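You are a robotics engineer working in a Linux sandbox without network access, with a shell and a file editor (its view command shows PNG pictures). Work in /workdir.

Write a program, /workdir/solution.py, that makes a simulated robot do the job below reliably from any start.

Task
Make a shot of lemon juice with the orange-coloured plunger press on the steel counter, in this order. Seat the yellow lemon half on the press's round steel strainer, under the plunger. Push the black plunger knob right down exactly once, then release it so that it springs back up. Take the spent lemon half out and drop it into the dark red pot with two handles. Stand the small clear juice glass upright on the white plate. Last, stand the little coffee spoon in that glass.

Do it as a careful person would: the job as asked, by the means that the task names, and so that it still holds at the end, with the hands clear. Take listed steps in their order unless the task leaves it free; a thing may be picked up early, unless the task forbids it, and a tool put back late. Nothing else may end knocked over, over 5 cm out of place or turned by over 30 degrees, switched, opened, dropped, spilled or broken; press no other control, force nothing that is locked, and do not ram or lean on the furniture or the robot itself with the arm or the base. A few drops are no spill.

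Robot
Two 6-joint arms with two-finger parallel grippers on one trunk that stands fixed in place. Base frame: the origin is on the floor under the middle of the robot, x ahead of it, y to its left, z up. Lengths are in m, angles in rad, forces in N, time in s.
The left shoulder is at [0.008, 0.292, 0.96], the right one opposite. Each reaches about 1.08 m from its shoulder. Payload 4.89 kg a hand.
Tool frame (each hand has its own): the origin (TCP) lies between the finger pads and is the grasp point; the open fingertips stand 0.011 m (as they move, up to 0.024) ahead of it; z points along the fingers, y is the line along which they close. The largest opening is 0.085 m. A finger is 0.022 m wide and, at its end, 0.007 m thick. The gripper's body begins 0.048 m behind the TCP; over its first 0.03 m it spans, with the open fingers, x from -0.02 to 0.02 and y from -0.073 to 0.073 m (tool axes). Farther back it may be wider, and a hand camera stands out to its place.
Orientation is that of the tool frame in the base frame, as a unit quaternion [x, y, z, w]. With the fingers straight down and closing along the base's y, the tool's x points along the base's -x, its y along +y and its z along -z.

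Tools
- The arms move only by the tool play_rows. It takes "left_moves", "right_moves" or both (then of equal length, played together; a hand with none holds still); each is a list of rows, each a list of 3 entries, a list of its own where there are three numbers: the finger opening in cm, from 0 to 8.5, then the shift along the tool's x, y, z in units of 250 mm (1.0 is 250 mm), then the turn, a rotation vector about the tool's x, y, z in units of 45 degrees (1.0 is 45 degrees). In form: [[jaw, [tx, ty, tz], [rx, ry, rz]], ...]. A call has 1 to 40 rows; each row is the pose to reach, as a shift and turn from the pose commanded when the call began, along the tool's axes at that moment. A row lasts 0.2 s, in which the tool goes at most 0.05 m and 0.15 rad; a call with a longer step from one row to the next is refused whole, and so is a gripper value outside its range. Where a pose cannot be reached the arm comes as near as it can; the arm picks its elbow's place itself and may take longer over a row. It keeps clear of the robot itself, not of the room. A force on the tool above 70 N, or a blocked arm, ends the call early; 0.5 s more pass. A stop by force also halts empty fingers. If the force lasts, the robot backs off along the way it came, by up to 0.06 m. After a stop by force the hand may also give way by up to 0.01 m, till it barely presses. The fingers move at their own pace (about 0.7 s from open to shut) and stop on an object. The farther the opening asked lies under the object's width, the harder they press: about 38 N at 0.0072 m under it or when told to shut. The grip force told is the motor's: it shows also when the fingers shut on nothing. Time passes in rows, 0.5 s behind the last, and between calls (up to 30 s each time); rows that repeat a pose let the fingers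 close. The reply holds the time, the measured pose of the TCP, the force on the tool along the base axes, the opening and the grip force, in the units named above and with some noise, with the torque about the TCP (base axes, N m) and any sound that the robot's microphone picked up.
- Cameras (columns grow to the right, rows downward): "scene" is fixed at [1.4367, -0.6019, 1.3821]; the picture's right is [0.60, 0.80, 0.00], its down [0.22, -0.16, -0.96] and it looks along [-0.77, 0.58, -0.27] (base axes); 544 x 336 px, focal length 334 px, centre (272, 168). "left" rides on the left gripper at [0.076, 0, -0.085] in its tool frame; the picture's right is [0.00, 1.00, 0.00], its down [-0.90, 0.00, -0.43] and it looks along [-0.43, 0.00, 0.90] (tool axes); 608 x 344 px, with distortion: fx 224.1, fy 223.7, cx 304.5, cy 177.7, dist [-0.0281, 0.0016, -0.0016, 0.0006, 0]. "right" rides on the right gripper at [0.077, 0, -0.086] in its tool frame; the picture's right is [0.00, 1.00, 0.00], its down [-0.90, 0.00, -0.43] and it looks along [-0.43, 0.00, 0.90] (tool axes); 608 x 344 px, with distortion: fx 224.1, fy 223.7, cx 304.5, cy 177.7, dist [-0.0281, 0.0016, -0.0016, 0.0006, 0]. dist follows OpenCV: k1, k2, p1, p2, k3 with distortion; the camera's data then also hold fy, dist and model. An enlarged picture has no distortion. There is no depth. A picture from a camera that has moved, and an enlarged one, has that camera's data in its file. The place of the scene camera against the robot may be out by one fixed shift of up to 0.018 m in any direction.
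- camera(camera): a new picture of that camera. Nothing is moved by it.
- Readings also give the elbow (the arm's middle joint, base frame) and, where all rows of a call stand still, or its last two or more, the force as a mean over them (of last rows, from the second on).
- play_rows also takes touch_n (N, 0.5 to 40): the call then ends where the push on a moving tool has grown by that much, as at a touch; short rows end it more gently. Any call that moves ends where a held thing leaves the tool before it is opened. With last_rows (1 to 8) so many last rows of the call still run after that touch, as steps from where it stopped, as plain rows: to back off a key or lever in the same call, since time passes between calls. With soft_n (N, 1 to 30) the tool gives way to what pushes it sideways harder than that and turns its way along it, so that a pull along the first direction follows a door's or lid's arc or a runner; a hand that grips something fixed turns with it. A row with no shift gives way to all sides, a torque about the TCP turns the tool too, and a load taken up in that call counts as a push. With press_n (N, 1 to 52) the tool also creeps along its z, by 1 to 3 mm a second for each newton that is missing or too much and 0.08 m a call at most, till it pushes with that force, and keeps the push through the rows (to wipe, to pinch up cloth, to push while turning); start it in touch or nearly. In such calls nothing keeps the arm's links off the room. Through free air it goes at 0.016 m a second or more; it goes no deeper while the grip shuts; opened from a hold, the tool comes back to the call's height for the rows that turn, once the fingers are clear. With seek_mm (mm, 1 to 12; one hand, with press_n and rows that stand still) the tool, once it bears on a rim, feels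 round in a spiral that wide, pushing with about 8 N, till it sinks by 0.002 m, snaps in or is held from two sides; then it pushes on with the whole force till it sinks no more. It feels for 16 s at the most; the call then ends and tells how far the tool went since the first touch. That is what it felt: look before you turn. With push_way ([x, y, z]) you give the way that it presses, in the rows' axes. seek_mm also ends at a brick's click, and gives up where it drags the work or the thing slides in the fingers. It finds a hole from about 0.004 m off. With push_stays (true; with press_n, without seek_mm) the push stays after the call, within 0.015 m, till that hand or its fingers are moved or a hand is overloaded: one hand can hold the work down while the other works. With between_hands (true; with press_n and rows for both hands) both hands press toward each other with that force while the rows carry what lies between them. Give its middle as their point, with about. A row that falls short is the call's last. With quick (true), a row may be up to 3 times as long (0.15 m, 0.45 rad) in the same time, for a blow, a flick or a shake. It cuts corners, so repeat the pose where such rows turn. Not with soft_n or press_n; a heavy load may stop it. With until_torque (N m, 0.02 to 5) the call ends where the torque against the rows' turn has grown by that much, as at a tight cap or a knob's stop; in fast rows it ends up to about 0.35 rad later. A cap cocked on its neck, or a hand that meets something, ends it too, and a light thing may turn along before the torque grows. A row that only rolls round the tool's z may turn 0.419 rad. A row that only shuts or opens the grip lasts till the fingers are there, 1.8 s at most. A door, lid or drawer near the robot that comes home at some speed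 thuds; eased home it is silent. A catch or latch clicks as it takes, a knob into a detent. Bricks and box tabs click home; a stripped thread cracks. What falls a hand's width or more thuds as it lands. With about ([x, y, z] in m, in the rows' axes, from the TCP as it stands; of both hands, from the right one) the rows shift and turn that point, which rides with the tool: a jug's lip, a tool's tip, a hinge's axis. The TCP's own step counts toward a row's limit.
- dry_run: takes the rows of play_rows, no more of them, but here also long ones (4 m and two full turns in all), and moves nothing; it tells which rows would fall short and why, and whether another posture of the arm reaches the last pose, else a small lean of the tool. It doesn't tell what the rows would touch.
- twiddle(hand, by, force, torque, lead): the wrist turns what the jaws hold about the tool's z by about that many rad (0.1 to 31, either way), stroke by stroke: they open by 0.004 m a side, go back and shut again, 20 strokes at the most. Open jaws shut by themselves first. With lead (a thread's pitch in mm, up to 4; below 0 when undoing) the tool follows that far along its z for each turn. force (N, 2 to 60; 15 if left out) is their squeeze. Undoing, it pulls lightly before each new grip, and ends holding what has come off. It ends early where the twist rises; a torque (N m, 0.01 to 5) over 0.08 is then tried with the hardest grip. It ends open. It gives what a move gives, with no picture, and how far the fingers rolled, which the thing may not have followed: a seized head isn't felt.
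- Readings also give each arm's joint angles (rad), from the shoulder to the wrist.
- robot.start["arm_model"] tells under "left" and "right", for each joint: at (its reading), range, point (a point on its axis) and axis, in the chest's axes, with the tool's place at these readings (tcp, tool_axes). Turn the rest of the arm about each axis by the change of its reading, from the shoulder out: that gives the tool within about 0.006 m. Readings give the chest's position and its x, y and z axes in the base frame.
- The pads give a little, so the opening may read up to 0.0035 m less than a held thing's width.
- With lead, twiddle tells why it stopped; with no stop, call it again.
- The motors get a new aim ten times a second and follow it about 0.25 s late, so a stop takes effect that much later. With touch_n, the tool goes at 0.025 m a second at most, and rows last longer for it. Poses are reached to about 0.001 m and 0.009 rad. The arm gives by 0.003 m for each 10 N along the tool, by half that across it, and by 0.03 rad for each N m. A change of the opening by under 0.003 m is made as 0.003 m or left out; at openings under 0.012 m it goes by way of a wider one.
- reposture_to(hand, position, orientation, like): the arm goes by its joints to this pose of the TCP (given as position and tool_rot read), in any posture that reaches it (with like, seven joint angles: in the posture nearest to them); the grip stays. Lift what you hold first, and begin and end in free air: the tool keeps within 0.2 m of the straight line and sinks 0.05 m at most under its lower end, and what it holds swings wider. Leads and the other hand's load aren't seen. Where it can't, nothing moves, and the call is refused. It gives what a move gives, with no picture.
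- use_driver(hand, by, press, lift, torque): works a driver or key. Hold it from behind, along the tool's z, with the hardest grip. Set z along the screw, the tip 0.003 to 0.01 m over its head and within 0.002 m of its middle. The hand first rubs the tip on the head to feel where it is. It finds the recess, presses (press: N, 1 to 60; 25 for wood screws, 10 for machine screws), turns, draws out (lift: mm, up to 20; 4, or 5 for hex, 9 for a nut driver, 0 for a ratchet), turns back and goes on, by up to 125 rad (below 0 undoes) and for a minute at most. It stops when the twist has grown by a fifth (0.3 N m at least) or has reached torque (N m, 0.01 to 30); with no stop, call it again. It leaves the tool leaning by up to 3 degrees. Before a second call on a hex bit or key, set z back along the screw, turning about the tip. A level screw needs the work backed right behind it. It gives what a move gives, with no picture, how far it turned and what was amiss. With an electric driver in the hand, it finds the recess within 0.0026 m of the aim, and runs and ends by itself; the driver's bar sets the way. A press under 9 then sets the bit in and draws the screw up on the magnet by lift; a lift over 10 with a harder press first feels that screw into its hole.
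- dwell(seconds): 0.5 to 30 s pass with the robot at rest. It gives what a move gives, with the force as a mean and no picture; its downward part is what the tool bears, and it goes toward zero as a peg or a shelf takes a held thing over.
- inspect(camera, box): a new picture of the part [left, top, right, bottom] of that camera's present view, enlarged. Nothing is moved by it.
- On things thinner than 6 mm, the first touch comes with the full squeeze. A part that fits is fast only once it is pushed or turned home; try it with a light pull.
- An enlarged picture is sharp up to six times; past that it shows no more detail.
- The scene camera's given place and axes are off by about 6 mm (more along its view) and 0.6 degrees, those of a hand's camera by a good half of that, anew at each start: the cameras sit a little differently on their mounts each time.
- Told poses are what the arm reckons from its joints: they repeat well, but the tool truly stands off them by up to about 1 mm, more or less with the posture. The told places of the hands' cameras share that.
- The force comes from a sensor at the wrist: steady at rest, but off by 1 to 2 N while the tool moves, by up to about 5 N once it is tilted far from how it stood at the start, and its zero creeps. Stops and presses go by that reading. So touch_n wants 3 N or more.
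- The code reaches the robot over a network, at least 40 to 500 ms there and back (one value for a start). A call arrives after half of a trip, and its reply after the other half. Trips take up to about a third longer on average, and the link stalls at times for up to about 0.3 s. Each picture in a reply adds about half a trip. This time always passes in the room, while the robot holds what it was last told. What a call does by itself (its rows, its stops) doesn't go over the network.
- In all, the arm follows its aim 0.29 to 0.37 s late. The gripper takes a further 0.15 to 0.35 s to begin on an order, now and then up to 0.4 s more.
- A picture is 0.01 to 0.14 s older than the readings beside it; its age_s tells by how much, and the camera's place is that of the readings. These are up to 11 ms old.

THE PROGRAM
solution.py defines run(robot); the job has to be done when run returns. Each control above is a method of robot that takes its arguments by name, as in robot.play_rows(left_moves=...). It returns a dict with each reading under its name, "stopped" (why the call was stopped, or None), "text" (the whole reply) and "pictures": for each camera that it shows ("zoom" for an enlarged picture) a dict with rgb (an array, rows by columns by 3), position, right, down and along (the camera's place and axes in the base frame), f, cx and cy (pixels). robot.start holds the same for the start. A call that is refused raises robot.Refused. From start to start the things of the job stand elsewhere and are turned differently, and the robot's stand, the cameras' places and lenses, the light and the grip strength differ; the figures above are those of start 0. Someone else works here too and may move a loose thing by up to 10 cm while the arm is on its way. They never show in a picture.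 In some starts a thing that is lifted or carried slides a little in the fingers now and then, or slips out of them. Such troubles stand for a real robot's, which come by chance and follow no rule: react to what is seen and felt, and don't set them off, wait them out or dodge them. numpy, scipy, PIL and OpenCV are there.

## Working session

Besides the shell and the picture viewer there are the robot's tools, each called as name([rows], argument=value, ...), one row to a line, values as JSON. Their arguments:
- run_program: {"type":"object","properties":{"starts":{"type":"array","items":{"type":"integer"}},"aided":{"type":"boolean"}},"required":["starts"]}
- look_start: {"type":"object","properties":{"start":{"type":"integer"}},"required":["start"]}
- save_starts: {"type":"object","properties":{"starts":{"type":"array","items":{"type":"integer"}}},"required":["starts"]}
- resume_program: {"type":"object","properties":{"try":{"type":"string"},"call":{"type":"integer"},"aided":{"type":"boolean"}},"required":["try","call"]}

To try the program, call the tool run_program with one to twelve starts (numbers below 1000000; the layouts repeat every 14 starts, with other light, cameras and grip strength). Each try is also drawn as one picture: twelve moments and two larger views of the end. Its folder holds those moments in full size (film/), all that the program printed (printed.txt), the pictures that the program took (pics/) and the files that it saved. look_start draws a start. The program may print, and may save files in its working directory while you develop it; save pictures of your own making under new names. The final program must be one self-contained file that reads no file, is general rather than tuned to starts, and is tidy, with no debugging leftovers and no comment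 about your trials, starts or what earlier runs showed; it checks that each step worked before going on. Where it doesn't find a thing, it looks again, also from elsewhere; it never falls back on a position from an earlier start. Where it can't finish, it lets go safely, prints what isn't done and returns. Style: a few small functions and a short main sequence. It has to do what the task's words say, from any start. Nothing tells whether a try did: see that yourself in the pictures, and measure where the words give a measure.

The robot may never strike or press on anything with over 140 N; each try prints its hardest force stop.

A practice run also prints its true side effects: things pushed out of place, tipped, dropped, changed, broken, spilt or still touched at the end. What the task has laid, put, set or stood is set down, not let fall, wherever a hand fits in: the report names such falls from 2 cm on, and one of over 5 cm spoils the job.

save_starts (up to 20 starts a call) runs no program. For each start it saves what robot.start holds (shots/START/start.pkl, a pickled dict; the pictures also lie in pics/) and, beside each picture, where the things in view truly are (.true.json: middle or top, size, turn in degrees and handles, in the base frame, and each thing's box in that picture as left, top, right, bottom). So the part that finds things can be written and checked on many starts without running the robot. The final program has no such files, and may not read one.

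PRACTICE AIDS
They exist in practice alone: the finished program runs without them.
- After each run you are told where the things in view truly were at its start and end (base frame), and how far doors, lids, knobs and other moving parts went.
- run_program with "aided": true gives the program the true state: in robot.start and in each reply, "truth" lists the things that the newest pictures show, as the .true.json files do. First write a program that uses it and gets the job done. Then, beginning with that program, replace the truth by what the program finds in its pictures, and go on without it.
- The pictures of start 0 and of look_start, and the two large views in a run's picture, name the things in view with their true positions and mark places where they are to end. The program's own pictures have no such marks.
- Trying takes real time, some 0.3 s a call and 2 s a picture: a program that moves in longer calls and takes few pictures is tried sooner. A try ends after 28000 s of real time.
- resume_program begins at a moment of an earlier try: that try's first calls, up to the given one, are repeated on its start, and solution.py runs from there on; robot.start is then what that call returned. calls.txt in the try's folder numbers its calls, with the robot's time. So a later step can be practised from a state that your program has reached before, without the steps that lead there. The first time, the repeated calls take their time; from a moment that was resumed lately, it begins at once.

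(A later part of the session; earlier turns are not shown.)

run_program(starts=[0,8,1], aided=true)

```text
start 0: the program ran to its end; ended at 216 s after 88 calls; force stops 0; side effects: none; picture: runs/015_start0/film.png
truly, at the start (base frame, m): lemon half middle [0.744, -0.206, 0.902], turned -83.0 degrees; citrus press strainer top [0.88, 0.04, 1.034], turned 90.0 degrees; citrus press plunger middle [0.88, 0.04, 1.193], slid to -0.0 (shut 0.0, open 0.086); enamel pot middle [0.774, 0.434, 0.94], turned -40.0 degrees; small glass middle [0.923, 0.05, 0.942], turned -157.0 degrees; serving platter middle [0.739, -0.167, 0.894], turned -83.0 degrees; coffee spoon middle [0.716, -0.408, 0.885], turned 67.0 degrees
truly, at the end (base frame, m): lemon half middle [0.795, -0.035, 0.893], turned -76.0 degrees; citrus press strainer top [0.88, 0.04, 1.034], turned 90.0 degrees; citrus press plunger middle [0.88, 0.04, 1.193], slid to -0.0 (shut 0.0, open 0.086); enamel pot middle [0.774, 0.434, 0.94], turned -40.0 degrees; small glass middle [0.88, 0.04, 0.942], turned -157.0 degrees; serving platter middle [0.739, -0.166, 0.894], turned -84.0 degrees; coffee spoon middle [0.716, -0.408, 0.885], turned 67.0 degrees
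truly, parts that move: citrus press plunger slides from 0 (shut) to 86 (open) mm: -0 at the start, -0 to -0 on the way, -0 at the end; napkin drawer slides from 0 (shut) to 400 (open) mm: 0 at the start, 0 to 0 on the way, 0 at the end; brava sauce pump head slides from 0 (shut) to 30 (open) mm: -0 at the start, -0 to -0 on the way, -0 at the end; dish cupboard left door turns from 0 (shut) to 105 (open) degrees: 0 at the start, 0 to 0 on the way, 0 at the end
-0.2 -0.1] F=[ 2.   0.6 -0.6] w=0.0848 g=0.2   
  t=168.2 right p=[ 0.47   -0.4004  1.2999] err=[ 0.  -0.4 -0.1] F=[ 2.   0.1 -0.1] w=0.0848 g=0.1   
  t=169.1 right p=[ 0.4701 -0.4003  1.3   ] err=[ 0.1 -0.3  0. ] F=[ 1.8  0.2 -0.4] w=0.0848 g=0.0   
PIC 12 lemon right [0.79, -0.04, 0.906] 29 -76.0 True
plan ('left', False, [-40.0, -30.0]) 1.17 [0.007 0.033]
travel 1 [0.044 0.077]
  t=175.8 left p=[0.5589 0.2271 1.2569] err=[ 0.2 -0.1  0.5] F=[-2.9  2.   0.5] w=0.0741 g=0.0   
  t=181.0 left p=[0.6209 0.03   1.1657] err=[-0.6 -0.6  0.6] F=[-3.7  2.5  1.1] w=0.0741 g=0.0   
  t=184.6 left p=[ 0.7536 -0.0089  0.9793] err=[0.2 0.4 0.2] F=[-3.3  2.3  1.1] w=0.0741 g=0.0   
  t=185.6 left p=[ 0.754  -0.0097  0.9789] err=[ 0.6 -0.4 -0.2] F=[-3.3  2.3  1.2] w=0.0741 g=0.0   
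PIC 13 lemon left [0.79, -0.04, 0.906] 29 -76.0 True
  t=186.9 left p=[ 0.7719 -0.0247  0.9529] err=[0.1 0.  0.8] F=[-3.6  2.9  1.2] w=0.0741 g=0.0   
  t=188.7 left p=[ 0.7834 -0.0352  0.9332] err=[-0.7 -0.2 -0.9] F=[-3.2  2.7  1.4] w=0.0741 g=0.1 {'touch_n': 6}  
  t=190.4 left p=[ 0.7835 -0.035   0.9249] err=[-0.6  0.  25.8] F=[-3.5  1.8  2.2] w=0.0741 g=0.1 {'touch_n': 3} stopped in row 5 (left hand): the force on the tool changed by as much as was asked; the commanded pose now li 
  t=191.4 left p=[ 0.7833 -0.035   0.9269] err=[-0.2  0.  -0. ] F=[-3.3  2.3  1. ] w=0.0741 g=0.0   
  t=193.4 left p=[ 0.7836 -0.0348  0.9271] err=[0.3 0.2 0.2] F=[-3.1  2.3  0.8] w=0.0481 g=0.1   
  t=195.0 left p=[ 0.7836 -0.0348  0.9271] err=[0. 0. 0.] F=[-3.5  2.3  1.1] w=0.0439 g=0.0   
  t=196.6 left p=[ 0.7836 -0.0348  0.9271] err=[0. 0. 0.] F=[-3.4  2.3  1. ] w=0.04 g=0.0   
  t=197.7 left p=[ 0.7845 -0.0357  0.9342] err=[ 0.4 -0.7  0.1] F=[-3.5  2.5  0.7] w=0.04 g=0.0   
  t=200.3 left p=[ 0.7536 -0.009   1.0716] err=[ 0.2  0.3 -0.4] F=[-3.   2.5  0.7] w=0.04 g=0.0   
seat the lemon: the lemon is not in the fingers
  t=205.5 left p=[0.6927 0.0421 1.1416] err=[ 0.2 -0.1 -0.3] F=[-3.5  2.2  1. ] w=0.04 g=0.2 {'touch_n': 10}  
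travel 0 [0.107 0.231]
  t=210.8 left p=[0.6123 0.3217 1.2606] err=[ 0.2  1.  -0.3] F=[-2.3  1.4  0.4] w=0.0853 g=0.1   
  t=214.6 left p=[0.4692 0.3995 1.2997] err=[-0.8 -0.5 -0.3] F=[-2.4  0.9  0. ] w=0.0853 g=0.1   
  t=215.6 left p=[0.4699 0.4005 1.2998] err=[-0.1  0.5 -0.2] F=[-2.2  0.9  0.2] w=0.0853 g=0.0   
Not done: seat the lemon
Not done: push the plunger
Not done: drop the lemon into the pot
Not done: stand the glass on the plate
Not done: stand the spoon in the glass

start 8: the program ran to its end; ended at 354 s after 152 calls; force stops 0; side effects: none; picture: runs/015_start8/film.png
truly, at the start (base frame, m): lemon half middle [0.864, -0.049, 0.902], turned 79.0 degrees; citrus press strainer top [0.98, 0.09, 1.034], turned 90.0 degrees; citrus press plunger middle [0.98, 0.09, 1.193], slid to -0.0 (shut 0.0, open 0.086); enamel pot middle [0.898, 0.327, 0.94], turned 34.0 degrees; small glass middle [0.933, 0.098, 0.942], turned 11.0 degrees; serving platter middle [0.856, -0.088, 0.894], turned 79.0 degrees; coffee spoon middle [0.846, -0.351, 0.885], turned -83.0 degrees
truly, at the end (base frame, m): lemon half middle [0.919, 0.332, 0.894], turned 99.0 degrees; citrus press strainer top [0.98, 0.09, 1.034], turned 90.0 degrees; citrus press plunger middle [0.98, 0.09, 1.193], slid to -0.0 (shut 0.0, open 0.086); enamel pot middle [0.898, 0.327, 0.94], turned 34.0 degrees; small glass middle [0.858, -0.083, 0.939], turned -18.0 degrees; serving platter middle [0.856, -0.088, 0.894], turned 78.0 degrees; coffee spoon middle [0.866, -0.078, 0.952], turned -148.0 degrees
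truly, parts that move: citrus press plunger slides from 0 (shut) to 86 (open) mm: -0 at the start, -0 to 74.4 on the way, -0 at the end; napkin drawer slides from 0 (shut) to 400 (open) mm: 0 at the start, 0 to 0 on the way, 0 at the end; brava sauce pump head slides from 0 (shut) to 30 (open) mm: -0 at the start, -0 to -0 on the way, -0 at the end; roll drawer slides from 0 (shut) to 400 (open) mm: 0 at the start, 0 to 0 on the way, 0 at the end; dish cupboard left door turns from 0 (shut) to 105 (open) degrees: 0 at the start, 0 to 0 on the way, 0 at the end
el 0 [0.043 0.178]
  t=290.0 left p=[0.7129 0.2613 1.1852] err=[-0.   0.4  0.3] F=[ 2.3 -1.1 -1.3] w=0.0851 g=0.0   
  t=294.8 left p=[0.4996 0.3499 1.299 ] err=[-0.4 -0.1 -1. ] F=[ 1.9 -0.9 -2.4] w=0.0851 g=0.0   
  t=295.7 left p=[0.4999 0.3506 1.3002] err=[-0.1  0.6  0.2] F=[ 2.2 -1.2 -1.7] w=0.0851 g=0.2   
travel 0 [0.087 0.253]
  t=304.6 right p=[ 0.6959 -0.3998  1.1628] err=[-0.2  0.4  0. ] F=[-0.5  0.1  0. ] w=0.0847 g=0.1   
  t=308.4 right p=[ 0.8159 -0.3082  0.9633] err=[ 0.3  0.3 -0.1] F=[-0.7 -0.3  0.3] w=0.0847 g=0.1   
  t=309.4 right p=[ 0.8155 -0.3094  0.9635] err=[-0.1 -0.9  0.1] F=[-0.8  0.2  0. ] w=0.0847 g=0.1   
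PIC 25 spoon right [0.846, -0.351, 0.885] 0 -83.0 True
  t=311.4 right p=[ 0.8404 -0.3046  0.9154] err=[ 0.1  0.2 -0. ] F=[-0.4  0.2  0.1] w=0.0248 g=0.0   
  t=315.0 right p=[ 0.8408 -0.3045  0.9038] err=[0.5 0.3 4.4] F=[0.  0.5 0.8] w=0.0248 g=0.0 {'touch_n': 3} stopped in row 15 (right hand): the force on the tool changed by as much as was asked; the commanded pose now  
  t=315.9 right p=[ 0.8406 -0.3047  0.9047] err=[-0.2 -0.2 -0.1] F=[-0.1  0.1 -0.1] w=0.0248 g=0.1   
  t=317.9 right p=[ 0.8406 -0.3046  0.9047] err=[0.  0.1 0. ] F=[ 0.2 -0.1  0.2] w=0.0104 g=29.8   
  t=321.2 right p=[ 0.7613 -0.3173  1.0636] err=[ 0.1 -0.8  0.2] F=[-0.1  0.1 -0.5] w=0.0104 g=29.7   
plan ('right', False, [40.0]) 0.42 [0.018 0.071]
travel 0 [0.09  0.188]
  t=326.9 right p=[ 0.8648 -0.0794  1.1431] err=[-0.2 -0.4  0.8] F=[0.5 1.6 0. ] w=0.0104 g=29.6   
  t=327.9 right p=[ 0.8653 -0.0784  1.1429] err=[0.3 0.6 0.6] F=[0.6 2.  0.1] w=0.0104 g=29.8   
PIC 27 glass right [0.857, -0.086, 0.939] 0 -12.0 True
  t=329.7 right p=[ 0.8647 -0.0798  1.1017] err=[-0.3 -0.8 -0.6] F=[0.6 1.8 0.8] w=0.0104 g=30.1   
  t=334.9 right p=[ 0.8622 -0.0812  1.0371] err=[0.4 0.6 0.3] F=[0.1 1.9 0.5] w=0.0104 g=29.5 {'touch_n': 3}  
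  t=337.9 right p=[ 0.8603 -0.0828  1.0049] err=[-0.1  0.1  0.6] F=[0.1 2.  0.9] w=0.0104 g=29.9 {'touch_n': 3}  
  t=339.9 right p=[ 0.8605 -0.0834  1.0042] err=[ 0.2 -0.6 -0.7] F=[-0.4  1.4  0.9] w=0.0248 g=0.0   
  t=342.1 right p=[ 0.7985 -0.1337  1.047 ] err=[-0.6  0.6 -0.3] F=[0.8 2.3 0.2] w=0.0252 g=0.0   
travel 0 [0.074 0.169]
  t=347.9 right p=[ 0.7138 -0.3568  1.2326] err=[-1.2 -1.1 -1. ] F=[-0.1  1.3  0. ] w=0.0851 g=0.1   
  t=352.4 right p=[ 0.4704 -0.3988  1.3002] err=[0.4 1.2 0.2] F=[-0.2  0.3  0. ] w=0.0851 g=0.1   
  t=353.4 right p=[ 0.4698 -0.3996  1.3005] err=[-0.2  0.4  0.5] F=[-0.1  0.6  0.3] w=0.0851 g=0.0

start 1: the program ran to its end; ended at 259 s after 126 calls; force stops 0; side effects: none; picture: runs/015_start1/film.png
truly, at the start (base frame, m): lemon half middle [0.759, -0.177, 0.902], turned -158.0 degrees; citrus press strainer top [0.78, 0.04, 1.034], turned 90.0 degrees; citrus press plunger middle [0.78, 0.04, 1.193], slid to -0.0 (shut 0.0, open 0.086); enamel pot middle [0.698, 0.429, 0.94], turned 82.0 degrees; small glass middle [0.78, 0.04, 0.942], turned -90.0 degrees; serving platter middle [0.796, -0.162, 0.894], turned -158.0 degrees; coffee spoon middle [0.721, -0.457, 0.885], turned 160.0 degrees
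truly, at the end (base frame, m): citrus press strainer top [0.78, 0.04, 1.034], turned 90.0 degrees; citrus press plunger middle [0.78, 0.04, 1.193], slid to -0.0 (shut 0.0, open 0.086); enamel pot middle [0.698, 0.429, 0.94], turned 82.0 degrees; small glass middle [0.8, -0.161, 0.939], turned -99.0 degrees; serving platter middle [0.796, -0.162, 0.894], turned -158.0 degrees; coffee spoon middle [0.806, -0.162, 0.95], turned -179.0 degrees
truly, parts that move: citrus press plunger slides from 0 (shut) to 86 (open) mm: -0 at the start, -0 to 73.4 on the way, -0 at the end; brava sauce pump head slides from 0 (shut) to 30 (open) mm: -0 at the start, -0 to -0 on the way, -0 at the end; alioli pump head slides from 0 (shut) to 30 (open) mm: -0 at the start, -0 to -0 on the way, -0 at the end; napkin drawer slides from 0 (shut) to 400 (open) mm: 0 at the start, 0 to 0 on the way, 0 at the end; roll drawer slides from 0 (shut) to 400 (open) mm: 0 at the start, 0 to 0 on the way, 0 at the end; toaster cancel button slides from 0 (shut) to 2 (open) mm: -0 at the start, -0 to -0 on the way, -0 at the end; toaster browning dial turns from 0 (shut) to 250 (open) degrees: 100 at the start, 100 to 100 on the way, 100 at the end; toaster lever slides from 0 (shut) to 76 (open) mm: -0 at the start, -0 to -0 on the way, -0 at the end
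.6 right p=[ 0.5006 -0.3497  1.2995] err=[ 0.6  0.3 -0.5] F=[ 5.8  0.6 -2.8] w=0.0851 g=0.0   
  t=207.5 right p=[ 0.5001 -0.3497  1.2999] err=[ 0.1  0.3 -0.1] F=[ 5.8  0.6 -2.2] w=0.0851 g=0.0   
PIC 22 spoon right [0.721, -0.457, 0.885] 0 160.0 True
plan ('right', False, [57.0]) 0.22 [0.036 0.13 ]
travel 0 [0.054 0.17 ]
  t=216.4 right p=[ 0.6947 -0.4773  1.0631] err=[-0.6 -0.7  0. ] F=[ 2.2  0.  -0.4] w=0.0851 g=0.0   
  t=218.5 right p=[ 0.7403 -0.472   0.9633] err=[ 0.5 -1.  -0.1] F=[ 1.6  0.  -0.8] w=0.0851 g=0.1   
  t=219.3 right p=[ 0.7393 -0.4704  0.9635] err=[-0.5  0.6  0.1] F=[ 1.5  0.2 -0.4] w=0.0851 g=0.1   
PIC 23 spoon right [0.721, -0.457, 0.885] 0 160.0 True
  t=221.1 right p=[ 0.7647 -0.4728  0.9155] err=[0.  0.1 0.1] F=[0.9 0.5 0.6] w=0.0255 g=0.0   
  t=224.6 right p=[ 0.7645 -0.4731  0.9036] err=[-0.2 -0.2  4.2] F=[0.9 0.1 0.6] w=0.0255 g=0.1 {'touch_n': 3} stopped in row 14 (right hand): the force on the tool changed by as much as was asked; the commanded pose now  
  t=225.4 right p=[ 0.7647 -0.4729  0.9048] err=[0.2 0.2 0.2] F=[ 0.8 -0.5  0.2] w=0.0255 g=0.0   
  t=227.5 right p=[ 0.7646 -0.4729  0.9048] err=[-0.1  0.   0. ] F=[ 0.6 -0.7  0.4] w=0.0104 g=33.1   
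  t=230.8 right p=[ 0.6848 -0.4671  1.0631] err=[-0.1 -0.2 -0.3] F=[ 1.3  0.2 -0.5] w=0.0104 g=32.5   
plan ('right', False, [10.0]) 0.45 [0.018 0.023]
travel 0 [0.093 0.169]
  t=235.2 right p=[ 0.8051 -0.1604  1.1432] err=[-0.9  0.3  1.1] F=[ 5.4  0.4 -2.8] w=0.0104 g=32.5   
  t=236.1 right p=[ 0.8059 -0.1608  1.1426] err=[-0.1 -0.1  0.5] F=[ 5.5  0.5 -2.3] w=0.0104 g=32.4   
PIC 25 glass right [0.796, -0.162, 0.939] 0 -91.0 True
  t=237.7 right p=[ 0.8056 -0.1606  1.1023] err=[-0.4  0.1  0.2] F=[ 4.6  0.8 -2.5] w=0.0104 g=32.7   
  t=242.7 right p=[ 0.8019 -0.1618  1.0371] err=[ 0.  -0.5  0.3] F=[ 5.4  0.6 -2.2] w=0.0104 g=32.7 {'touch_n': 3}  
  t=245.6 right p=[ 0.8002 -0.1615  1.0041] err=[0.2 0.2 0. ] F=[ 6.2  0.8 -2.7] w=0.0104 g=32.7 {'touch_n': 3}  
  t=247.5 right p=[ 0.8002 -0.1616  1.004 ] err=[ 0.  -0.1 -0.1] F=[ 6.   0.9 -2.6] w=0.0252 g=0.1   
  t=249.5 right p=[ 0.721  -0.1757  1.0475] err=[-0.3 -0.1  0.4] F=[ 5.9  1.5 -2.1] w=0.0252 g=0.0   
travel 0 [0.065 0.112]
  t=254.9 right p=[ 0.6252 -0.4023  1.2365] err=[0.8 0.  0.1] F=[ 3.1  0.1 -1.5] w=0.0851 g=0.1   
  t=257.5 right p=[ 0.4704 -0.3995  1.3007] err=[0.4 0.5 0.7] F=[ 4.   0.8 -0.9] w=0.0851 g=0.1   
  t=258.4 right p=[ 0.4705 -0.3996  1.3001] err=[0.5 0.4 0.1] F=[ 3.4  0.9 -1.1] w=0.0851 g=0.0
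```

```bash
cd /workdir && cut -c1-240 runs/015_start0/printed.txt | sed -n '/== put_the/,$p' | head -90
```

```text
== put_the_glass_under_the_spout
plan ('left', True, [-30.0, 15.0, 0.0]) 1.42 [0.007 0.062]
travel 0 [0.088 0.134]
  t=36.2 right p=[ 0.6863 -0.3202  1.1947] err=[-0.6  0.   0.2] F=[1.6 0.2 0. ] w=0.0853 g=0.1   
  t=40.8 right p=[ 0.4701 -0.3995  1.3003] err=[0.1 0.5 0.3] F=[1.7 0.2 0.4] w=0.0853 g=0.1   
  t=41.8 right p=[ 0.4704 -0.3995  1.3001] err=[0.4 0.5 0.1] F=[1.3 0.2 0.3] w=0.0853 g=0.1   
travel 0 [0.043 0.068]
  t=50.8 left p=[0.7659 0.2452 1.1021] err=[0.5 0.1 0.6] F=[-3.5  2.4  0.5] w=0.0853 g=0.0   
  t=53.5 left p=[0.8209 0.1091 0.9582] err=[0.1 0.1 0.2] F=[-4.   2.9  0.5] w=0.0853 g=0.1   
  t=54.6 left p=[0.8207 0.1094 0.9579] err=[-0.1  0.4 -0.1] F=[-3.6  2.9  0.7] w=0.0853 g=0.1   
PIC 7 glass left [0.923, 0.05, 0.942] 0 -157.0 True
  t=55.9 left p=[0.8639 0.084  0.9574] err=[ 0.2 -0.2 -0.6] F=[-3.8  2.7  1. ] w=0.0853 g=0.1   
  t=59.3 left p=[0.9164 0.054  0.9584] err=[0.3 0.  0.4] F=[-3.6  3.2  0.5] w=0.0853 g=0.0 {'touch_n': 6}  
  t=61.5 left p=[0.9163 0.054  0.9585] err=[-0.1  0.   0.1] F=[-4.2  3.1  1. ] w=0.0619 g=38.2   
  t=64.3 left p=[0.8729 0.0441 0.9596] err=[-0.2  0.1 -0.4] F=[-3.6  2.8 -1.1] w=0.0619 g=38.2 {'touch_n': 6}  
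  t=65.2 left p=[0.8729 0.044  0.9601] err=[-0.2  0.   0.1] F=[-3.5  2.9 -1.2] w=0.0619 g=37.9   
  t=66.2 left p=[0.8731 0.044  0.9601] err=[0.  0.  0.1] F=[-3.7  2.4 -1. ] w=0.0619 g=37.5   
  t=67.7 left p=[0.8737 0.0439 0.9585] err=[ 0.6 -0.1  6.5] F=[-3.4  2.8  0.6] w=0.0619 g=37.9 {'touch_n': 3} stopped in row 4 (left hand): the force on the tool changed by as much as was asked; the commanded pose now li 
  t=69.7 left p=[0.8737 0.0439 0.9585] err=[0. 0. 0.] F=[-3.4  2.8  0.6] w=0.0848 g=0.0   
  t=71.7 left p=[0.8032 0.0845 0.9633] err=[-0.6  0.5  0.3] F=[-3.7  2.9  0.7] w=0.0848 g=0.0   
PIC 8 glass left [0.88, 0.04, 0.942] 0 -157.0 True
== seat_the_lemon
plan ('right', False, [30.0, 40.0]) 0.66 [0.011 0.112]
travel 0 [0.045 0.097]
  t=78.2 left p=[0.6281 0.3366 1.2303] err=[ 1.5  1.6 -1.8] F=[-3.2  2.2  0.4] w=0.0848 g=0.0   
  t=81.0 left p=[0.4996 0.3504 1.3007] err=[-0.4  0.4  0.7] F=[-2.9  1.4  0. ] w=0.0848 g=0.1   
  t=82.0 left p=[0.5005 0.3497 1.2998] err=[ 0.5 -0.3 -0.2] F=[-3.4  1.7 -0.1] w=0.0848 g=0.2   
travel 0 [0.067 0.2  ]
  t=91.1 right p=[ 0.6747 -0.3513  1.1379] err=[0.2 0.5 0.5] F=[1.6 0.7 0.3] w=0.0744 g=0.1   
  t=95.1 right p=[ 0.7027 -0.2305  0.9915] err=[ 0.1 -0.6 -0.6] F=[2.1 0.5 1. ] w=0.0744 g=0.0   
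  t=96.1 right p=[ 0.7034 -0.2299  0.9927] err=[ 0.8 -0.   0.6] F=[1.5 0.4 0.6] w=0.0744 g=0.1   
PIC 9 lemon right [0.744, -0.206, 0.902] 0 -83.0 True
  t=97.4 right p=[ 0.7222 -0.2177  0.9643] err=[-1.2  0.2 -0.8] F=[2.  0.7 0.3] w=0.0744 g=0.1   
  t=99.2 right p=[ 0.738  -0.2098  0.9472] err=[0.7 0.1 0.1] F=[2.  1.  0.5] w=0.0741 g=0.1 {'touch_n': 6}  
  t=102.4 right p=[ 0.7375 -0.2098  0.9123] err=[0.2 0.1 0.2] F=[2.1 1.2 0.7] w=0.0744 g=0.0 {'touch_n': 3}  
  t=104.6 right p=[ 0.7375 -0.2099  0.9124] err=[ 0.  -0.1  0.1] F=[2.  1.1 0.3] w=0.052 g=13.1   
  t=106.6 right p=[ 0.7368 -0.2096  0.9471] err=[-0.5  0.3 -0. ] F=[ 2.5  1.  -0.1] w=0.052 g=13.5   
  t=108.2 right p=[ 0.7027 -0.2303  1.003 ] err=[  0.1  -0.4 -69. ] F=[ 2.7  1.  -0.2] w=0.0476 g=0.0  stopped in row 5 (right hand): the held thing left the tool; the commanded pose is now the measured one 
seat the lemon: stopped in row 5 (right hand): the held thing left the tool
  t=113.4 right p=[ 0.6336 -0.2706  1.0731] err=[ 0.  -0.1  0. ] F=[2.3 1.2 0.1] w=0.0476 g=0.1 {'touch_n': 10}  
travel 0 [0.16  0.315]
  t=118.7 right p=[ 0.5746 -0.3871  1.2219] err=[-0.1  0.1 -0.2] F=[1.9 0.3 0. ] w=0.0853 g=0.0   
  t=122.3 right p=[ 0.4699 -0.4     1.3   ] err=[-0.1  0.  -0. ] F=[ 1.8  0.7 -0.1] w=0.0853 g=0.1   
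  t=123.2 right p=[ 0.4698 -0.3999  1.3   ] err=[-0.2  0.1  0. ] F=[1.8 0.6 0.1] w=0.0853 g=0.1   
PIC 10 lemon right [0.731, -0.212, 0.902] 0 -95.0 True
plan ('right', False, [20.0, 40.0]) 0.63 [0.011 0.113]
travel 0 [0.066 0.213]
  t=129.8 right p=[ 0.6635 -0.3561  1.1341] err=[-0.7 -0.8 -1.8] F=[2.  0.1 0.8] w=0.0744 g=0.0   
  t=134.0 right p=[ 0.6858 -0.2282  0.9922] err=[-0.3  0.1  0.1] F=[2.3 0.7 0. ] w=0.0744 g=0.0   
  t=135.0 right p=[ 0.6867 -0.2287  0.992 ] err=[ 0.6 -0.4 -0.1] F=[2.6 0.8 0.7] w=0.0744 g=0.1   
PIC 11 lemon right [0.731, -0.212, 0.902] 0 -95.0 True
  t=136.3 right p=[ 0.7086 -0.2196  0.9652] err=[-0.1  0.5  0.1] F=[1.7 0.3 0.1] w=0.0744 g=0.2   
  t=138.1 right p=[ 0.7235 -0.2155  0.9474] err=[-0.2 -0.8  0.3] F=[2.4 0.3 0.1] w=0.0744 g=0.1 {'touch_n': 6}  
  t=141.4 right p=[ 0.7243 -0.2142  0.9137] err=[0.6 0.5 1.6] F=[2.7 0.5 1.5] w=0.0744 g=0.3 {'touch_n': 3} stopped in row 12 (right hand): the force on the tool changed by as much as was asked; the commanded pose now  
  t=142.4 right p=[ 0.7243 -0.2145  0.9159] err=[ 0.  -0.3  0.2] F=[2.3 0.3 0.5] w=0.0744 g=0.1   
  t=144.6 right p=[ 0.7242 -0.2145  0.9159] err=[-0.1  0.   0. ] F=[2.2 0.2 0.2] w=0.0504 g=8.3   
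  t=146.6 right p=[ 0.7242 -0.2145  0.9158] err=[ 0.   0.  -0.1] F=[2.3 0.3 0.2] w=0.0489 g=19.9   
  t=148.6 right p=[ 0.7231 -0.2146  0.9466] err=[-0.6  0.1 -0.5] F=[2.2 0.2 0.3] w=0.0489 g=19.6   
  t=150.9 right p=[ 0.6863 -0.228   1.0723] err=[0.2 0.3 0.3] F=[ 2.5  0.4 -0.4] w=0.0489 g=20.9   
  t=153.7 right p=[ 0.8015 -0.0239  1.0721] err=[-33.8 -26.4   0.1] F=[1.7 1.3 0.6] w=0.0445 g=0.0  stopped in row 11 (right hand): the held thing left the tool; the commanded pose is now the measured one 
seat the lemon: stopped in row 11 (right hand): the held thing left the tool
  t=158.8 right p=[ 0.7366 -0.0785  1.1343] err=[ 0.2  0.5 -0. ] F=[2.1 1.3 0. ] w=0.0445 g=0.0 {'touch_n': 10}  
travel 0 [0.149 0.25 ]
  t=164.2 right p=[ 0.6374 -0.3324  1.2606] err=[ 0.4 -0.2 -0.1] F=[ 2.   0.6 -0.6] w=0.0848 g=0.2   
  t=168.2 right p=[ 0.47   -0.4004  1.2999] err=[ 0.  -0.4 -0.1] F=[ 2.   0.1 -0.1] w=0.0848 g=0.1   
  t=169.1 right p=[ 0.4701 -0.4003  1.3   ] err=[ 0.1 -0.3  0. ] F=[ 1.8  0.2 -0.4] w=0.0848 g=0.0   
PIC 12 lemon right [0.79, -0.04, 0.906] 29 -76.0 True
plan ('left', False, [-40.0, -30.0]) 1.17 [0.007 0.033]
travel 1 [0.044 0.077]
  t=175.8 left p=[0.5589 0.2271 1.2569] err=[ 0.2 -0.1  0.5] F=[-2.9  2.   0.5] w=0.0741 g=0.0   
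  t=181.0 left p=[0.6209 0.03   1.1657] err=[-0.6 -0.6  0.6] F=[-3.7  2.5  1.1] w=0.0741 g=0.0   
  t=184.6 left p=[ 0.7536 -0.0089  0.9793] err=[0.2 0.4 0.2] F=[-3.3  2.3  1.1] w=0.0741 g=0.0   
  t=185.6 left p=[ 0.754  -0.0097  0.9789] err=[ 0.6 -0.4 -0.2] F=[-3.3  2.3  1.2] w=0.0741 g=0.0   
PIC 13 lemon left [0.79, -0.04, 0.906] 29 -76.0 True
  t=186.9 left p=[ 0.7719 -0.0247  0.9529] err=[0.1 0.  0.8] F=[-3.6  2.9  1.2] w=0.0741 g=0.0   
  t=188.7 left p=[ 0.7834 -0.0352  0.9332] err=[-0.7 -0.2 -0.9] F=[-3.2  2.7  1.4] w=0.0741 g=0.1 {'touch_n': 6}  
  t=190.4 left p=[ 0.7835 -0.035   0.9249] err=[-0.6  0.  25.8] F=[-3.5  1.8  2.2] w=0.0741 g=0.1 {'touch_n': 3} stopped in row 5 (left hand): the force on the tool changed by as much as was asked; the commanded pose now li 
  t=191.4 left p=[ 0.7833 -0.035   0.9269] err=[-0.2  0.  -0. ] F=[-3.3  2.3  1. ] w=0.0741 g=0.0   
  t=193.4 left p=[ 0.7836 -0.0348  0.9271] err=[0.3 0.2 0.2] F=[-3.1  2.3  0.8] w=0.0481 g=0.1   
  t=195.0 left p=[ 0.7836 -0.0348  0.9271] err=[0. 0. 0.] F=[-3.5  2.3  1.1] w=0.0439 g=0.0   
  t=196.6 left p=[ 0.7836 -0.0348  0.9271] err=[0. 0. 0.] F=[-3.4  2.3  1. ] w=0.04 g=0.0   
  t=197.7 left p=[ 0.7845 -0.0357  0.9342] err=[ 0.4 -0.7  0.1] F=[-3.5  2.5  0.7] w=0.04 g=0.0   
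  t=200.3 left p=[ 0.7536 -0.009   1.0716] err=[ 0.2  0.3 -0.4] F=[-3.   2.5  0.7] w=0.04 g=0.0   
seat the lemon: the lemon is not in the fingers
  t=205.5 left p=[0.6927 0.0421 1.1416] err=[ 0.2 -0.1 -0.3] F=[-3.5  2.2  1. ] w=0.04 g=0.2 {'touch_n': 10}  
travel 0 [0.107 0.231]
  t=210.8 left p=[0.6123 0.3217 1.2606] err=[ 0.2  1.  -0.3] F=[-2.3  1.4  0.4] w=0.0853 g=0.1   
  t=214.6 left p=[0.4692 0.3995 1.2997] err=[-0.8 -0.5 -0.3] F=[-2.4  0.9  0. ] w=0.0853 g=0.1   
  t=215.6 left p=[0.4699 0.4005 1.2998] err=[-0.1  0.5 -0.2] F=[-2.2  0.9  0.2] w=0.0853 g=0.0   
Not done: seat the lemon
```

View /workdir/runs/015_start0/film.png

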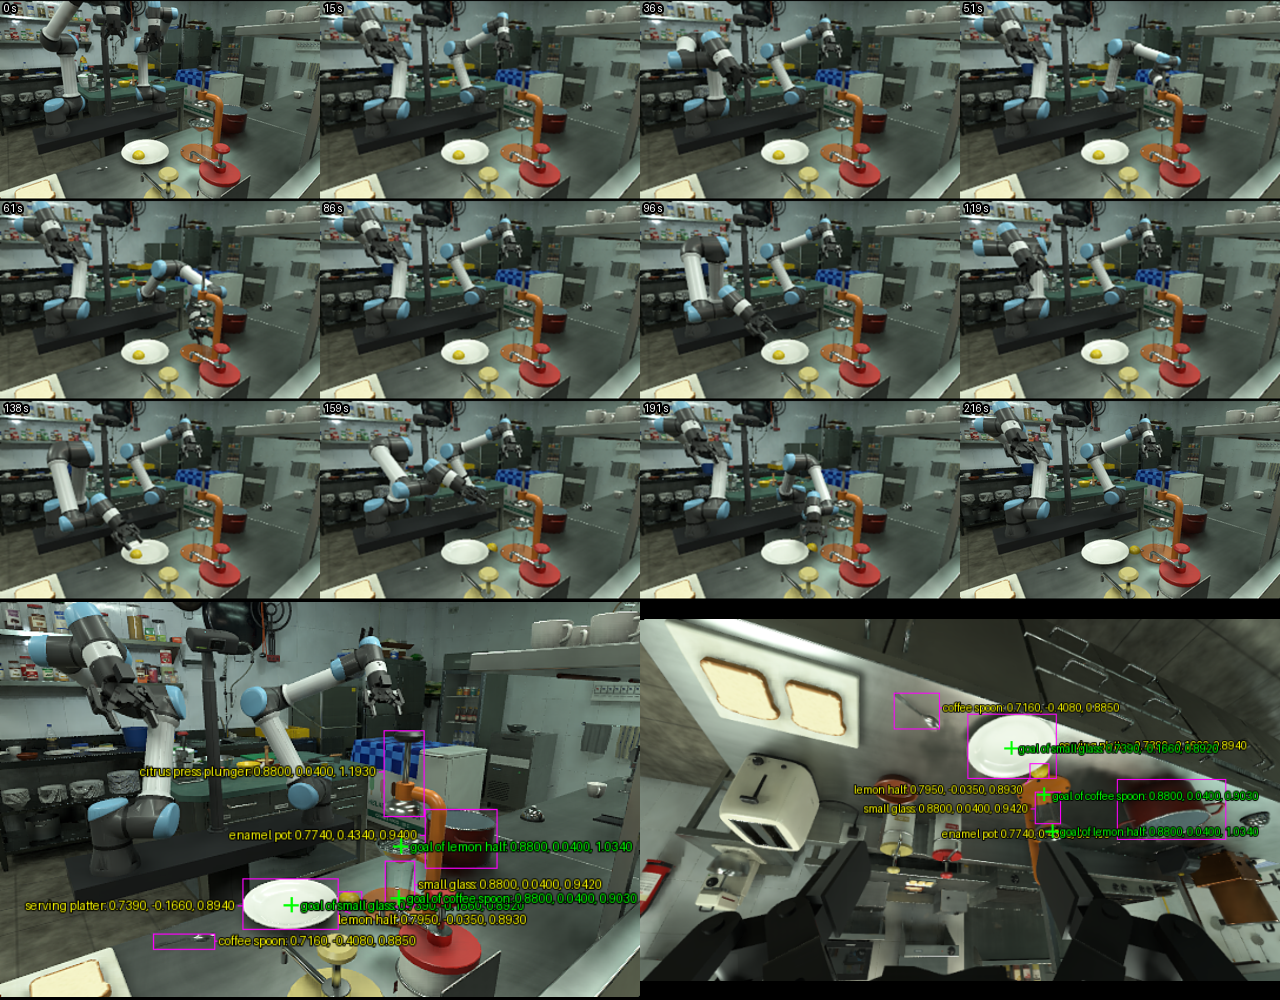

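```bash
cd /workdir && ls && cat dev/p1_motion.py
```

```text
dev
meas.py
mont.py
pics
pk.py
runs
shots
solution.py
start0
summ.py
"""Make a shot of lemon juice with the plunger press and serve it on the plate with a spoon."""
from itertools import product

import cv2
import numpy as np
from scipy import ndimage
from scipy.spatial.transform import Rotation as Rot

UP = np.array([0.0, 0.0, 1.0])
AHEAD = np.array([1.0, 0.0, 0.0])
DEG = np.pi / 180

# Heights and sizes of the things, in metres.
COUNTER = 0.88
BASE_TOP, BASE_R, POST = COUNTER + 0.012, 0.087, 0.0965 * AHEAD
GRATE, STRAINER_R = COUNTER + 0.154, 0.058
KNOB_TOP, STROKE = COUNTER + 0.415, 0.086
PLATE_FLOOR, PLATE_RIM, PLATE_R = COUNTER + 0.009, COUNTER + 0.028, 0.107
POT_RIM, POT_R = COUNTER + 0.12, 0.1
LEMON_R, LEMON_H = 0.029, 0.027
GLASS_FOOT_R, GLASS_R, GLASS_H, GLASS_FLOOR = 0.027, 0.033, 0.1, 0.011
SPOON_LENGTH = 0.119

# The right arm; the left one is its mirror image.
SHOULDER = np.array([0.06, -0.42, 0.96])
UPPER_ARM, FOREARM, WRIST_OFFSET, WRIST_LINK, HAND = 0.425, 0.392, 0.134, 0.1, 0.242
JOINT_LOW = np.array([-2.9, -1.6, 0.25, -1.1, 0.3, -3.02])
JOINT_HIGH = np.array([2.9, 1.9, 2.7, 4.7, 2.47, 3.02])
OPEN = 0.085
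EYE = np.array([0.077, 0, -0.086])
EYE_AXES = np.array([[0, 1, 0], [-0.902, 0, -0.431], [-0.431, 0, 0.902]])
FRAME, FOCAL = np.array([608, 344]), 224
AZIMUTHS = np.arange(-70, 71, 10) * DEG


class Trouble(Exception):
    """A step did not work."""


# ---------------------------------------------------------------- geometry

def heading(angle):
    return np.stack([np.cos(angle), np.sin(angle), 0 * angle], axis=-1)


def bearing(vector):
    return np.arctan2(vector[1], vector[0])


def at(point, z):
    return np.array([point[0], point[1], z])


def apart(a, b):
    return np.hypot(a[0] - b[0], a[1] - b[1])


def grid(*ranges):
    return np.array(list(product(*[np.linspace(*r) for r in ranges])))


def aim(azimuth, pitch, camera=1):
    """Tool axes for fingers that close level; the camera is above them (1) or below (-1)."""
    z = heading(azimuth) * np.cos(pitch) - UP * np.sin(pitch)
    x = camera * (heading(azimuth) * np.sin(pitch) + UP * np.cos(pitch))
    return np.column_stack([x, np.cross(z, x), z])


def moved(pose, by):
    return pose[0] + by, pose[1]


def route(poses, step, turn):
    """Closely spaced poses along the straight ways between the given ones, without the first."""
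    way = []
    for (p0, R0), (p1, R1) in zip(poses, poses[1:]):
        spin = Rot.from_matrix(R0.T @ R1).as_rotvec()
        n = int(np.ceil(max(1, np.linalg.norm(p1 - p0) / step, np.linalg.norm(spin) / turn)))
        way += [(p0 + (p1 - p0) * t, R0 @ Rot.from_rotvec(spin * t).as_matrix()) for t in np.arange(1, n + 1) / n]
    return way


def tip_reach(opening):
    """How far the fingertips stand ahead of the TCP."""
    return 0.011 + 0.013 * np.sqrt(max(0.0, 1 - (opening / OPEN) ** 2))


# ---------------------------------------------------------------- one arm

class Arm:
    """An arm and its camera. Its wrist hangs under the hand or, flipped, stands over it."""

    def __init__(self, robot, side):
        self.robot, self.side, self.jaw = robot, side, OPEN
        self.mirror = np.array([1, 1 if side == 'right' else -1, 1])
        self.read(robot.start)

    def read(self, reply):
        self.p = np.array(reply[self.side + '_position'])
        self.R = Rot.from_quat(reply[self.side + '_tool_rot']).as_matrix()
        self.q = np.delete(reply[self.side + '_joint angles'], 2)
        self.flipped = bool(self.q[4] < 0)
        self.force = np.array(reply[self.side + '_contact_force'])
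        self.width, self.squeeze = reply[self.side + '_gripper_width'], reply[self.side + '_grasp_force']
        return reply

    def forward(self, q):
        """The tool's place and axes, and points along the forearm and wrist."""
        out, inward = heading(q[0]), heading(q[0] + np.pi / 2)
        elbow = SHOULDER + UPPER_ARM * (np.sin(q[1]) * out + np.cos(q[1]) * UP)
        end = elbow + FOREARM * (np.sin(q[1] + q[2]) * out + np.cos(q[1] + q[2]) * UP)
        slope = q[3] - q[1] - q[2]
        link = np.cos(slope) * out + np.sin(slope) * UP
        z = np.sin(q[4]) * np.cross(inward, link) + np.cos(q[4]) * inward
        x = -link * np.cos(q[5]) - np.cross(z, link) * np.sin(q[5])
        wrist = end + WRIST_OFFSET * inward
        bones = np.vstack([np.linspace(elbow, end, 8), np.linspace(end - 0.02 * inward, wrist, 4),
                           np.linspace(wrist - 0.025 * link, wrist + WRIST_LINK * link, 4)]) * self.mirror
        x, z = x * self.mirror, z * self.mirror
        return bones[-1] + HAND * z, np.column_stack([x, np.cross(z, x), z]), bones

    def inverse(self, pose, flipped):
        """Joint angles for a pose with the elbow up, or None."""
        x, z = pose[1][:, 0] * self.mirror, pose[1][:, 2] * self.mirror
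        centre = pose[0] * self.mirror - HAND * z - SHOULDER
        swing = bearing(centre) - np.arcsin(min(1, WRIST_OFFSET / np.hypot(*centre[:2])))
        out = heading(swing)
        slope = np.arctan2(z @ out, -z[2]) - np.pi * flipped
        link = np.cos(slope) * out + np.sin(slope) * UP
        far, high = (centre - WRIST_LINK * link) @ out, centre[2] - WRIST_LINK * link[2]
        stretch = (far ** 2 + high ** 2 - UPPER_ARM ** 2 - FOREARM ** 2) / (2 * UPPER_ARM * FOREARM)
        bend = np.arccos(np.clip(stretch, -1, 1))
        lean = np.arctan2(far, high) - np.arctan2(FOREARM * np.sin(bend), UPPER_ARM + FOREARM * np.cos(bend))
        q = np.array([swing, lean, bend, slope + lean + bend, np.arccos(z @ heading(swing + np.pi / 2)),
                      np.arctan2(-x @ np.cross(z, link), -x @ link)])
        return q * [1, 1, 1, 1, 1 - 2 * flipped, 1] if np.all((q > JOINT_LOW) & (q < JOINT_HIGH)) else None

    def swing(self, *stations):
        """Poses along the way by the joints through the given joint angles."""
        poses, stations = [(self.p, self.R)], [self.q, *stations]
        for a, b in zip(stations, stations[1:]):
            n = int(np.ceil(max(1, np.linalg.norm((b - a)[:3]) / 0.04, np.linalg.norm(b - a) / 0.11)))
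            poses += [self.forward(q)[:2] for q in np.linspace(a, b, n + 1)[1:]]
        return route(poses, 0.048, 0.145)

    def rows(self, poses, **options):
        moves = [[float(100 * self.jaw), (self.R.T @ (p - self.p) / 0.25).tolist(),
                  (Rot.from_matrix(self.R.T @ R).as_rotvec() / (45 * DEG)).tolist()] for p, R in poses]
        return log(self, self.read(self.robot.play_rows(**{self.side + '_moves': moves}, **options)), poses[-1], options)  # DEV

    def play(self, poses, **options):
        """Run through closely spaced poses; tells whether a touch ended the move."""
        for first in range(0, len(poses), 22):
            reply = self.rows(poses[first:first + 22], **options)
            if reply['stopped'] and 'as much as was asked' in reply['stopped']:
                return True
            if reply['stopped']:
                raise Trouble(reply['stopped'].split(';')[0])
            if 'out of reach' in reply['text'] and np.linalg.norm(self.p - poses[first:first + 22][-1][0]) > 0.008:
                raise Trouble('a pose is out of reach')
        return False

    def go(self, *poses, step=0.035, **options):
        return self.play(route([(self.p, self.R), *poses], step, 0.13), **options)

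    def shift(self, by, **options):
        return self.go((self.p + by, self.R), **options)

    def creep(self, *poses, slack=0.0, step=0.005):
        """Go slowly where nothing should be met, or only within slack of the end."""
        if self.go(*poses, step=step, touch_n=6) and np.linalg.norm(self.p - poses[-1][0]) > slack:
            raise Trouble('something is in the way')

    def grip(self, jaw):
        self.jaw = jaw
        self.rows([(self.p, self.R)] * 4)

    def holds(self, narrowest=0.002):
        return self.squeeze > 4 and self.width > narrowest

    def prepare(self, jaw):
        """Set the opening for the next move, unless something is held."""
        self.jaw = self.jaw if self.holds() else jaw

    def picture(self, target=None, size=0.15):
        """A picture of what lies within size of the target, or of the whole view."""
        box = np.array([[0, 0], FRAME])
        if target is not None:
            *across, depth = EYE_AXES @ (self.R.T @ (target - self.p) - EYE)
            middle = FRAME / 2 + FOCAL * np.array(across) / max(depth, 0.01)
            if np.all((middle > 0) & (middle < FRAME)):
                half = max(30, FOCAL * size / depth) * FRAME / FRAME[1]
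                box = np.clip([middle - half, middle + half], 0, FRAME)
        reply = self.robot.inspect(camera=self.side, box=box.astype(int).ravel().tolist())
        return Picture(reply['pictures']['zoom'], self, reply)  # DEV


# ---------------------------------------------------------------- keeping clear

def hand_outline(opening):
    """Points on the fingers, the gripper's body, its connector box and the camera, in the tool frame."""
    tip, half = tip_reach(opening), opening / 2
    finger = np.vstack([grid((-0.011, 0.011, 2), (half, half + 0.008, 2), (tip, tip - 0.038, 4)),
                        grid((-0.015, 0.015, 2), (half, half + 0.032, 3), (tip - 0.05, tip - 0.05, 1))])
    body = grid((-0.02, 0.02, 2), (-0.073, 0.073, 9), (-0.048, -0.095, 4))
    barrel = [0.0385 * heading(a) + z * UP for a in np.arange(16) * np.pi / 8 for z in (-0.106, -0.13, -0.16, -0.2)]
    box = grid((-0.055, -0.037, 2), (-0.018, 0.018, 2), (-0.084, -0.122, 3))
    camera = [(x, y, z) for y in (-0.015, 0, 0.015) for x, z in (
        (0.1, -0.108), (0.076, -0.119), (0.066, -0.097), (0.079, -0.091), (0.092, -0.085), (0.05, -0.111))]
    return np.vstack([finger, finger * [1, -1, 1], body, barrel, box, camera])


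WHOLE_HAND = hand_outline(OPEN)
WITHOUT_FINGERS = WHOLE_HAND[WHOLE_HAND[:, 2] < -0.045]


def distance(points, places):
    """How far each point is from the counter and from what stands on or over it."""
    x, y, z = (points - COUNTER * UP).T
    if 'press' not in places:
        return z

    def radius(centre):
        return np.hypot(x - centre[0], y - centre[1])

    def corner(a, b):
        return np.hypot(np.maximum(a, 0), np.maximum(b, 0)) + np.minimum(np.maximum(a, b), 0)

    def cylinder(centre, r, bottom, top):
        return corner(radius(centre) - r, np.maximum(z - top, bottom - z))

    press = places['press']
    counter = corner(press[0] - 0.245 - x, z - 0.035 * (y < press[1] - 0.56))
    shelf = corner(press[0] - 0.02 - x, np.maximum(0.53 - z, press[1] + 0.18 - y))
    pumps = corner(press[0] + 0.17 - x, np.maximum(z - 0.3, y - press[1] + 0.15))
    funnel = np.maximum(cylinder(press, STRAINER_R, 0.118, 0.16), 0.574 * (radius(press) - 0.007) - 0.819 * (z - 0.118))
    cup = np.maximum(cylinder(press, 0.043, 0.245, 0.272), 0.7 * (radius(press) - 0.043 + z - 0.252))
    gaps = [counter, shelf, pumps, funnel, cup, cylinder(press, BASE_R, -1, 0.017), cylinder(press + POST, 0.015, -1, 0.305),
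            cylinder(press, 0.02, 0.27, 0.305), cylinder(press, 0.008, 0.27, 0.4), cylinder(press, 0.03, 0.395, 0.415)]
    if 'pot' in places:
        gaps += [corner(np.abs(radius(places['pot']) - POT_R + 0.003) - 0.003, z - 0.12),
                 corner(np.abs(radius(places['pot']) - 0.122) - 0.023, np.abs(z - 0.083) - 0.013)]
    for name, r, top in (('plate', 0.11, 0.028), ('lemon', LEMON_R, 0.036), ('glass', GLASS_R, 0.112)):
        if name in places:
            gaps.append(cylinder(places[name], r, -1, top))
    return np.min(gaps, axis=0)


def risk(arm, flipped, poses, places, outline):
    """Grows as the hand or the arm comes near things along the poses; endless where the arm cannot follow them."""
    angles = [arm.inverse(pose, flipped) for pose in poses]
    if any(q is None for q in angles) or np.abs(np.diff(angles, axis=0)).max(initial=0) > 2:
        return np.inf
    hand = distance(np.vstack([p + outline @ R.T for p, R in poses]), places).reshape(len(poses), -1).min(axis=1)
    links = distance(np.vstack([arm.forward(q)[2] for q in angles]), places).reshape(len(poses), -1).min(axis=1) - 0.055
    GAPS[:] = hand.min(), links.min()  # DEV
    return np.inf if min(hand.min(), links.min()) < -0.005 else np.sum(np.exp(-hand / 0.007) + np.exp(-links / 0.012))


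GAPS = np.zeros(2)  # DEV
def drawn_in(q):
    """The same heading and hand, with the arm folded back from the counter."""
    return np.array([q[0], -0.15, 1.95, max(JOINT_LOW[3], q[3] - q[1] - q[2] + 1.8), q[4], q[5]])
```

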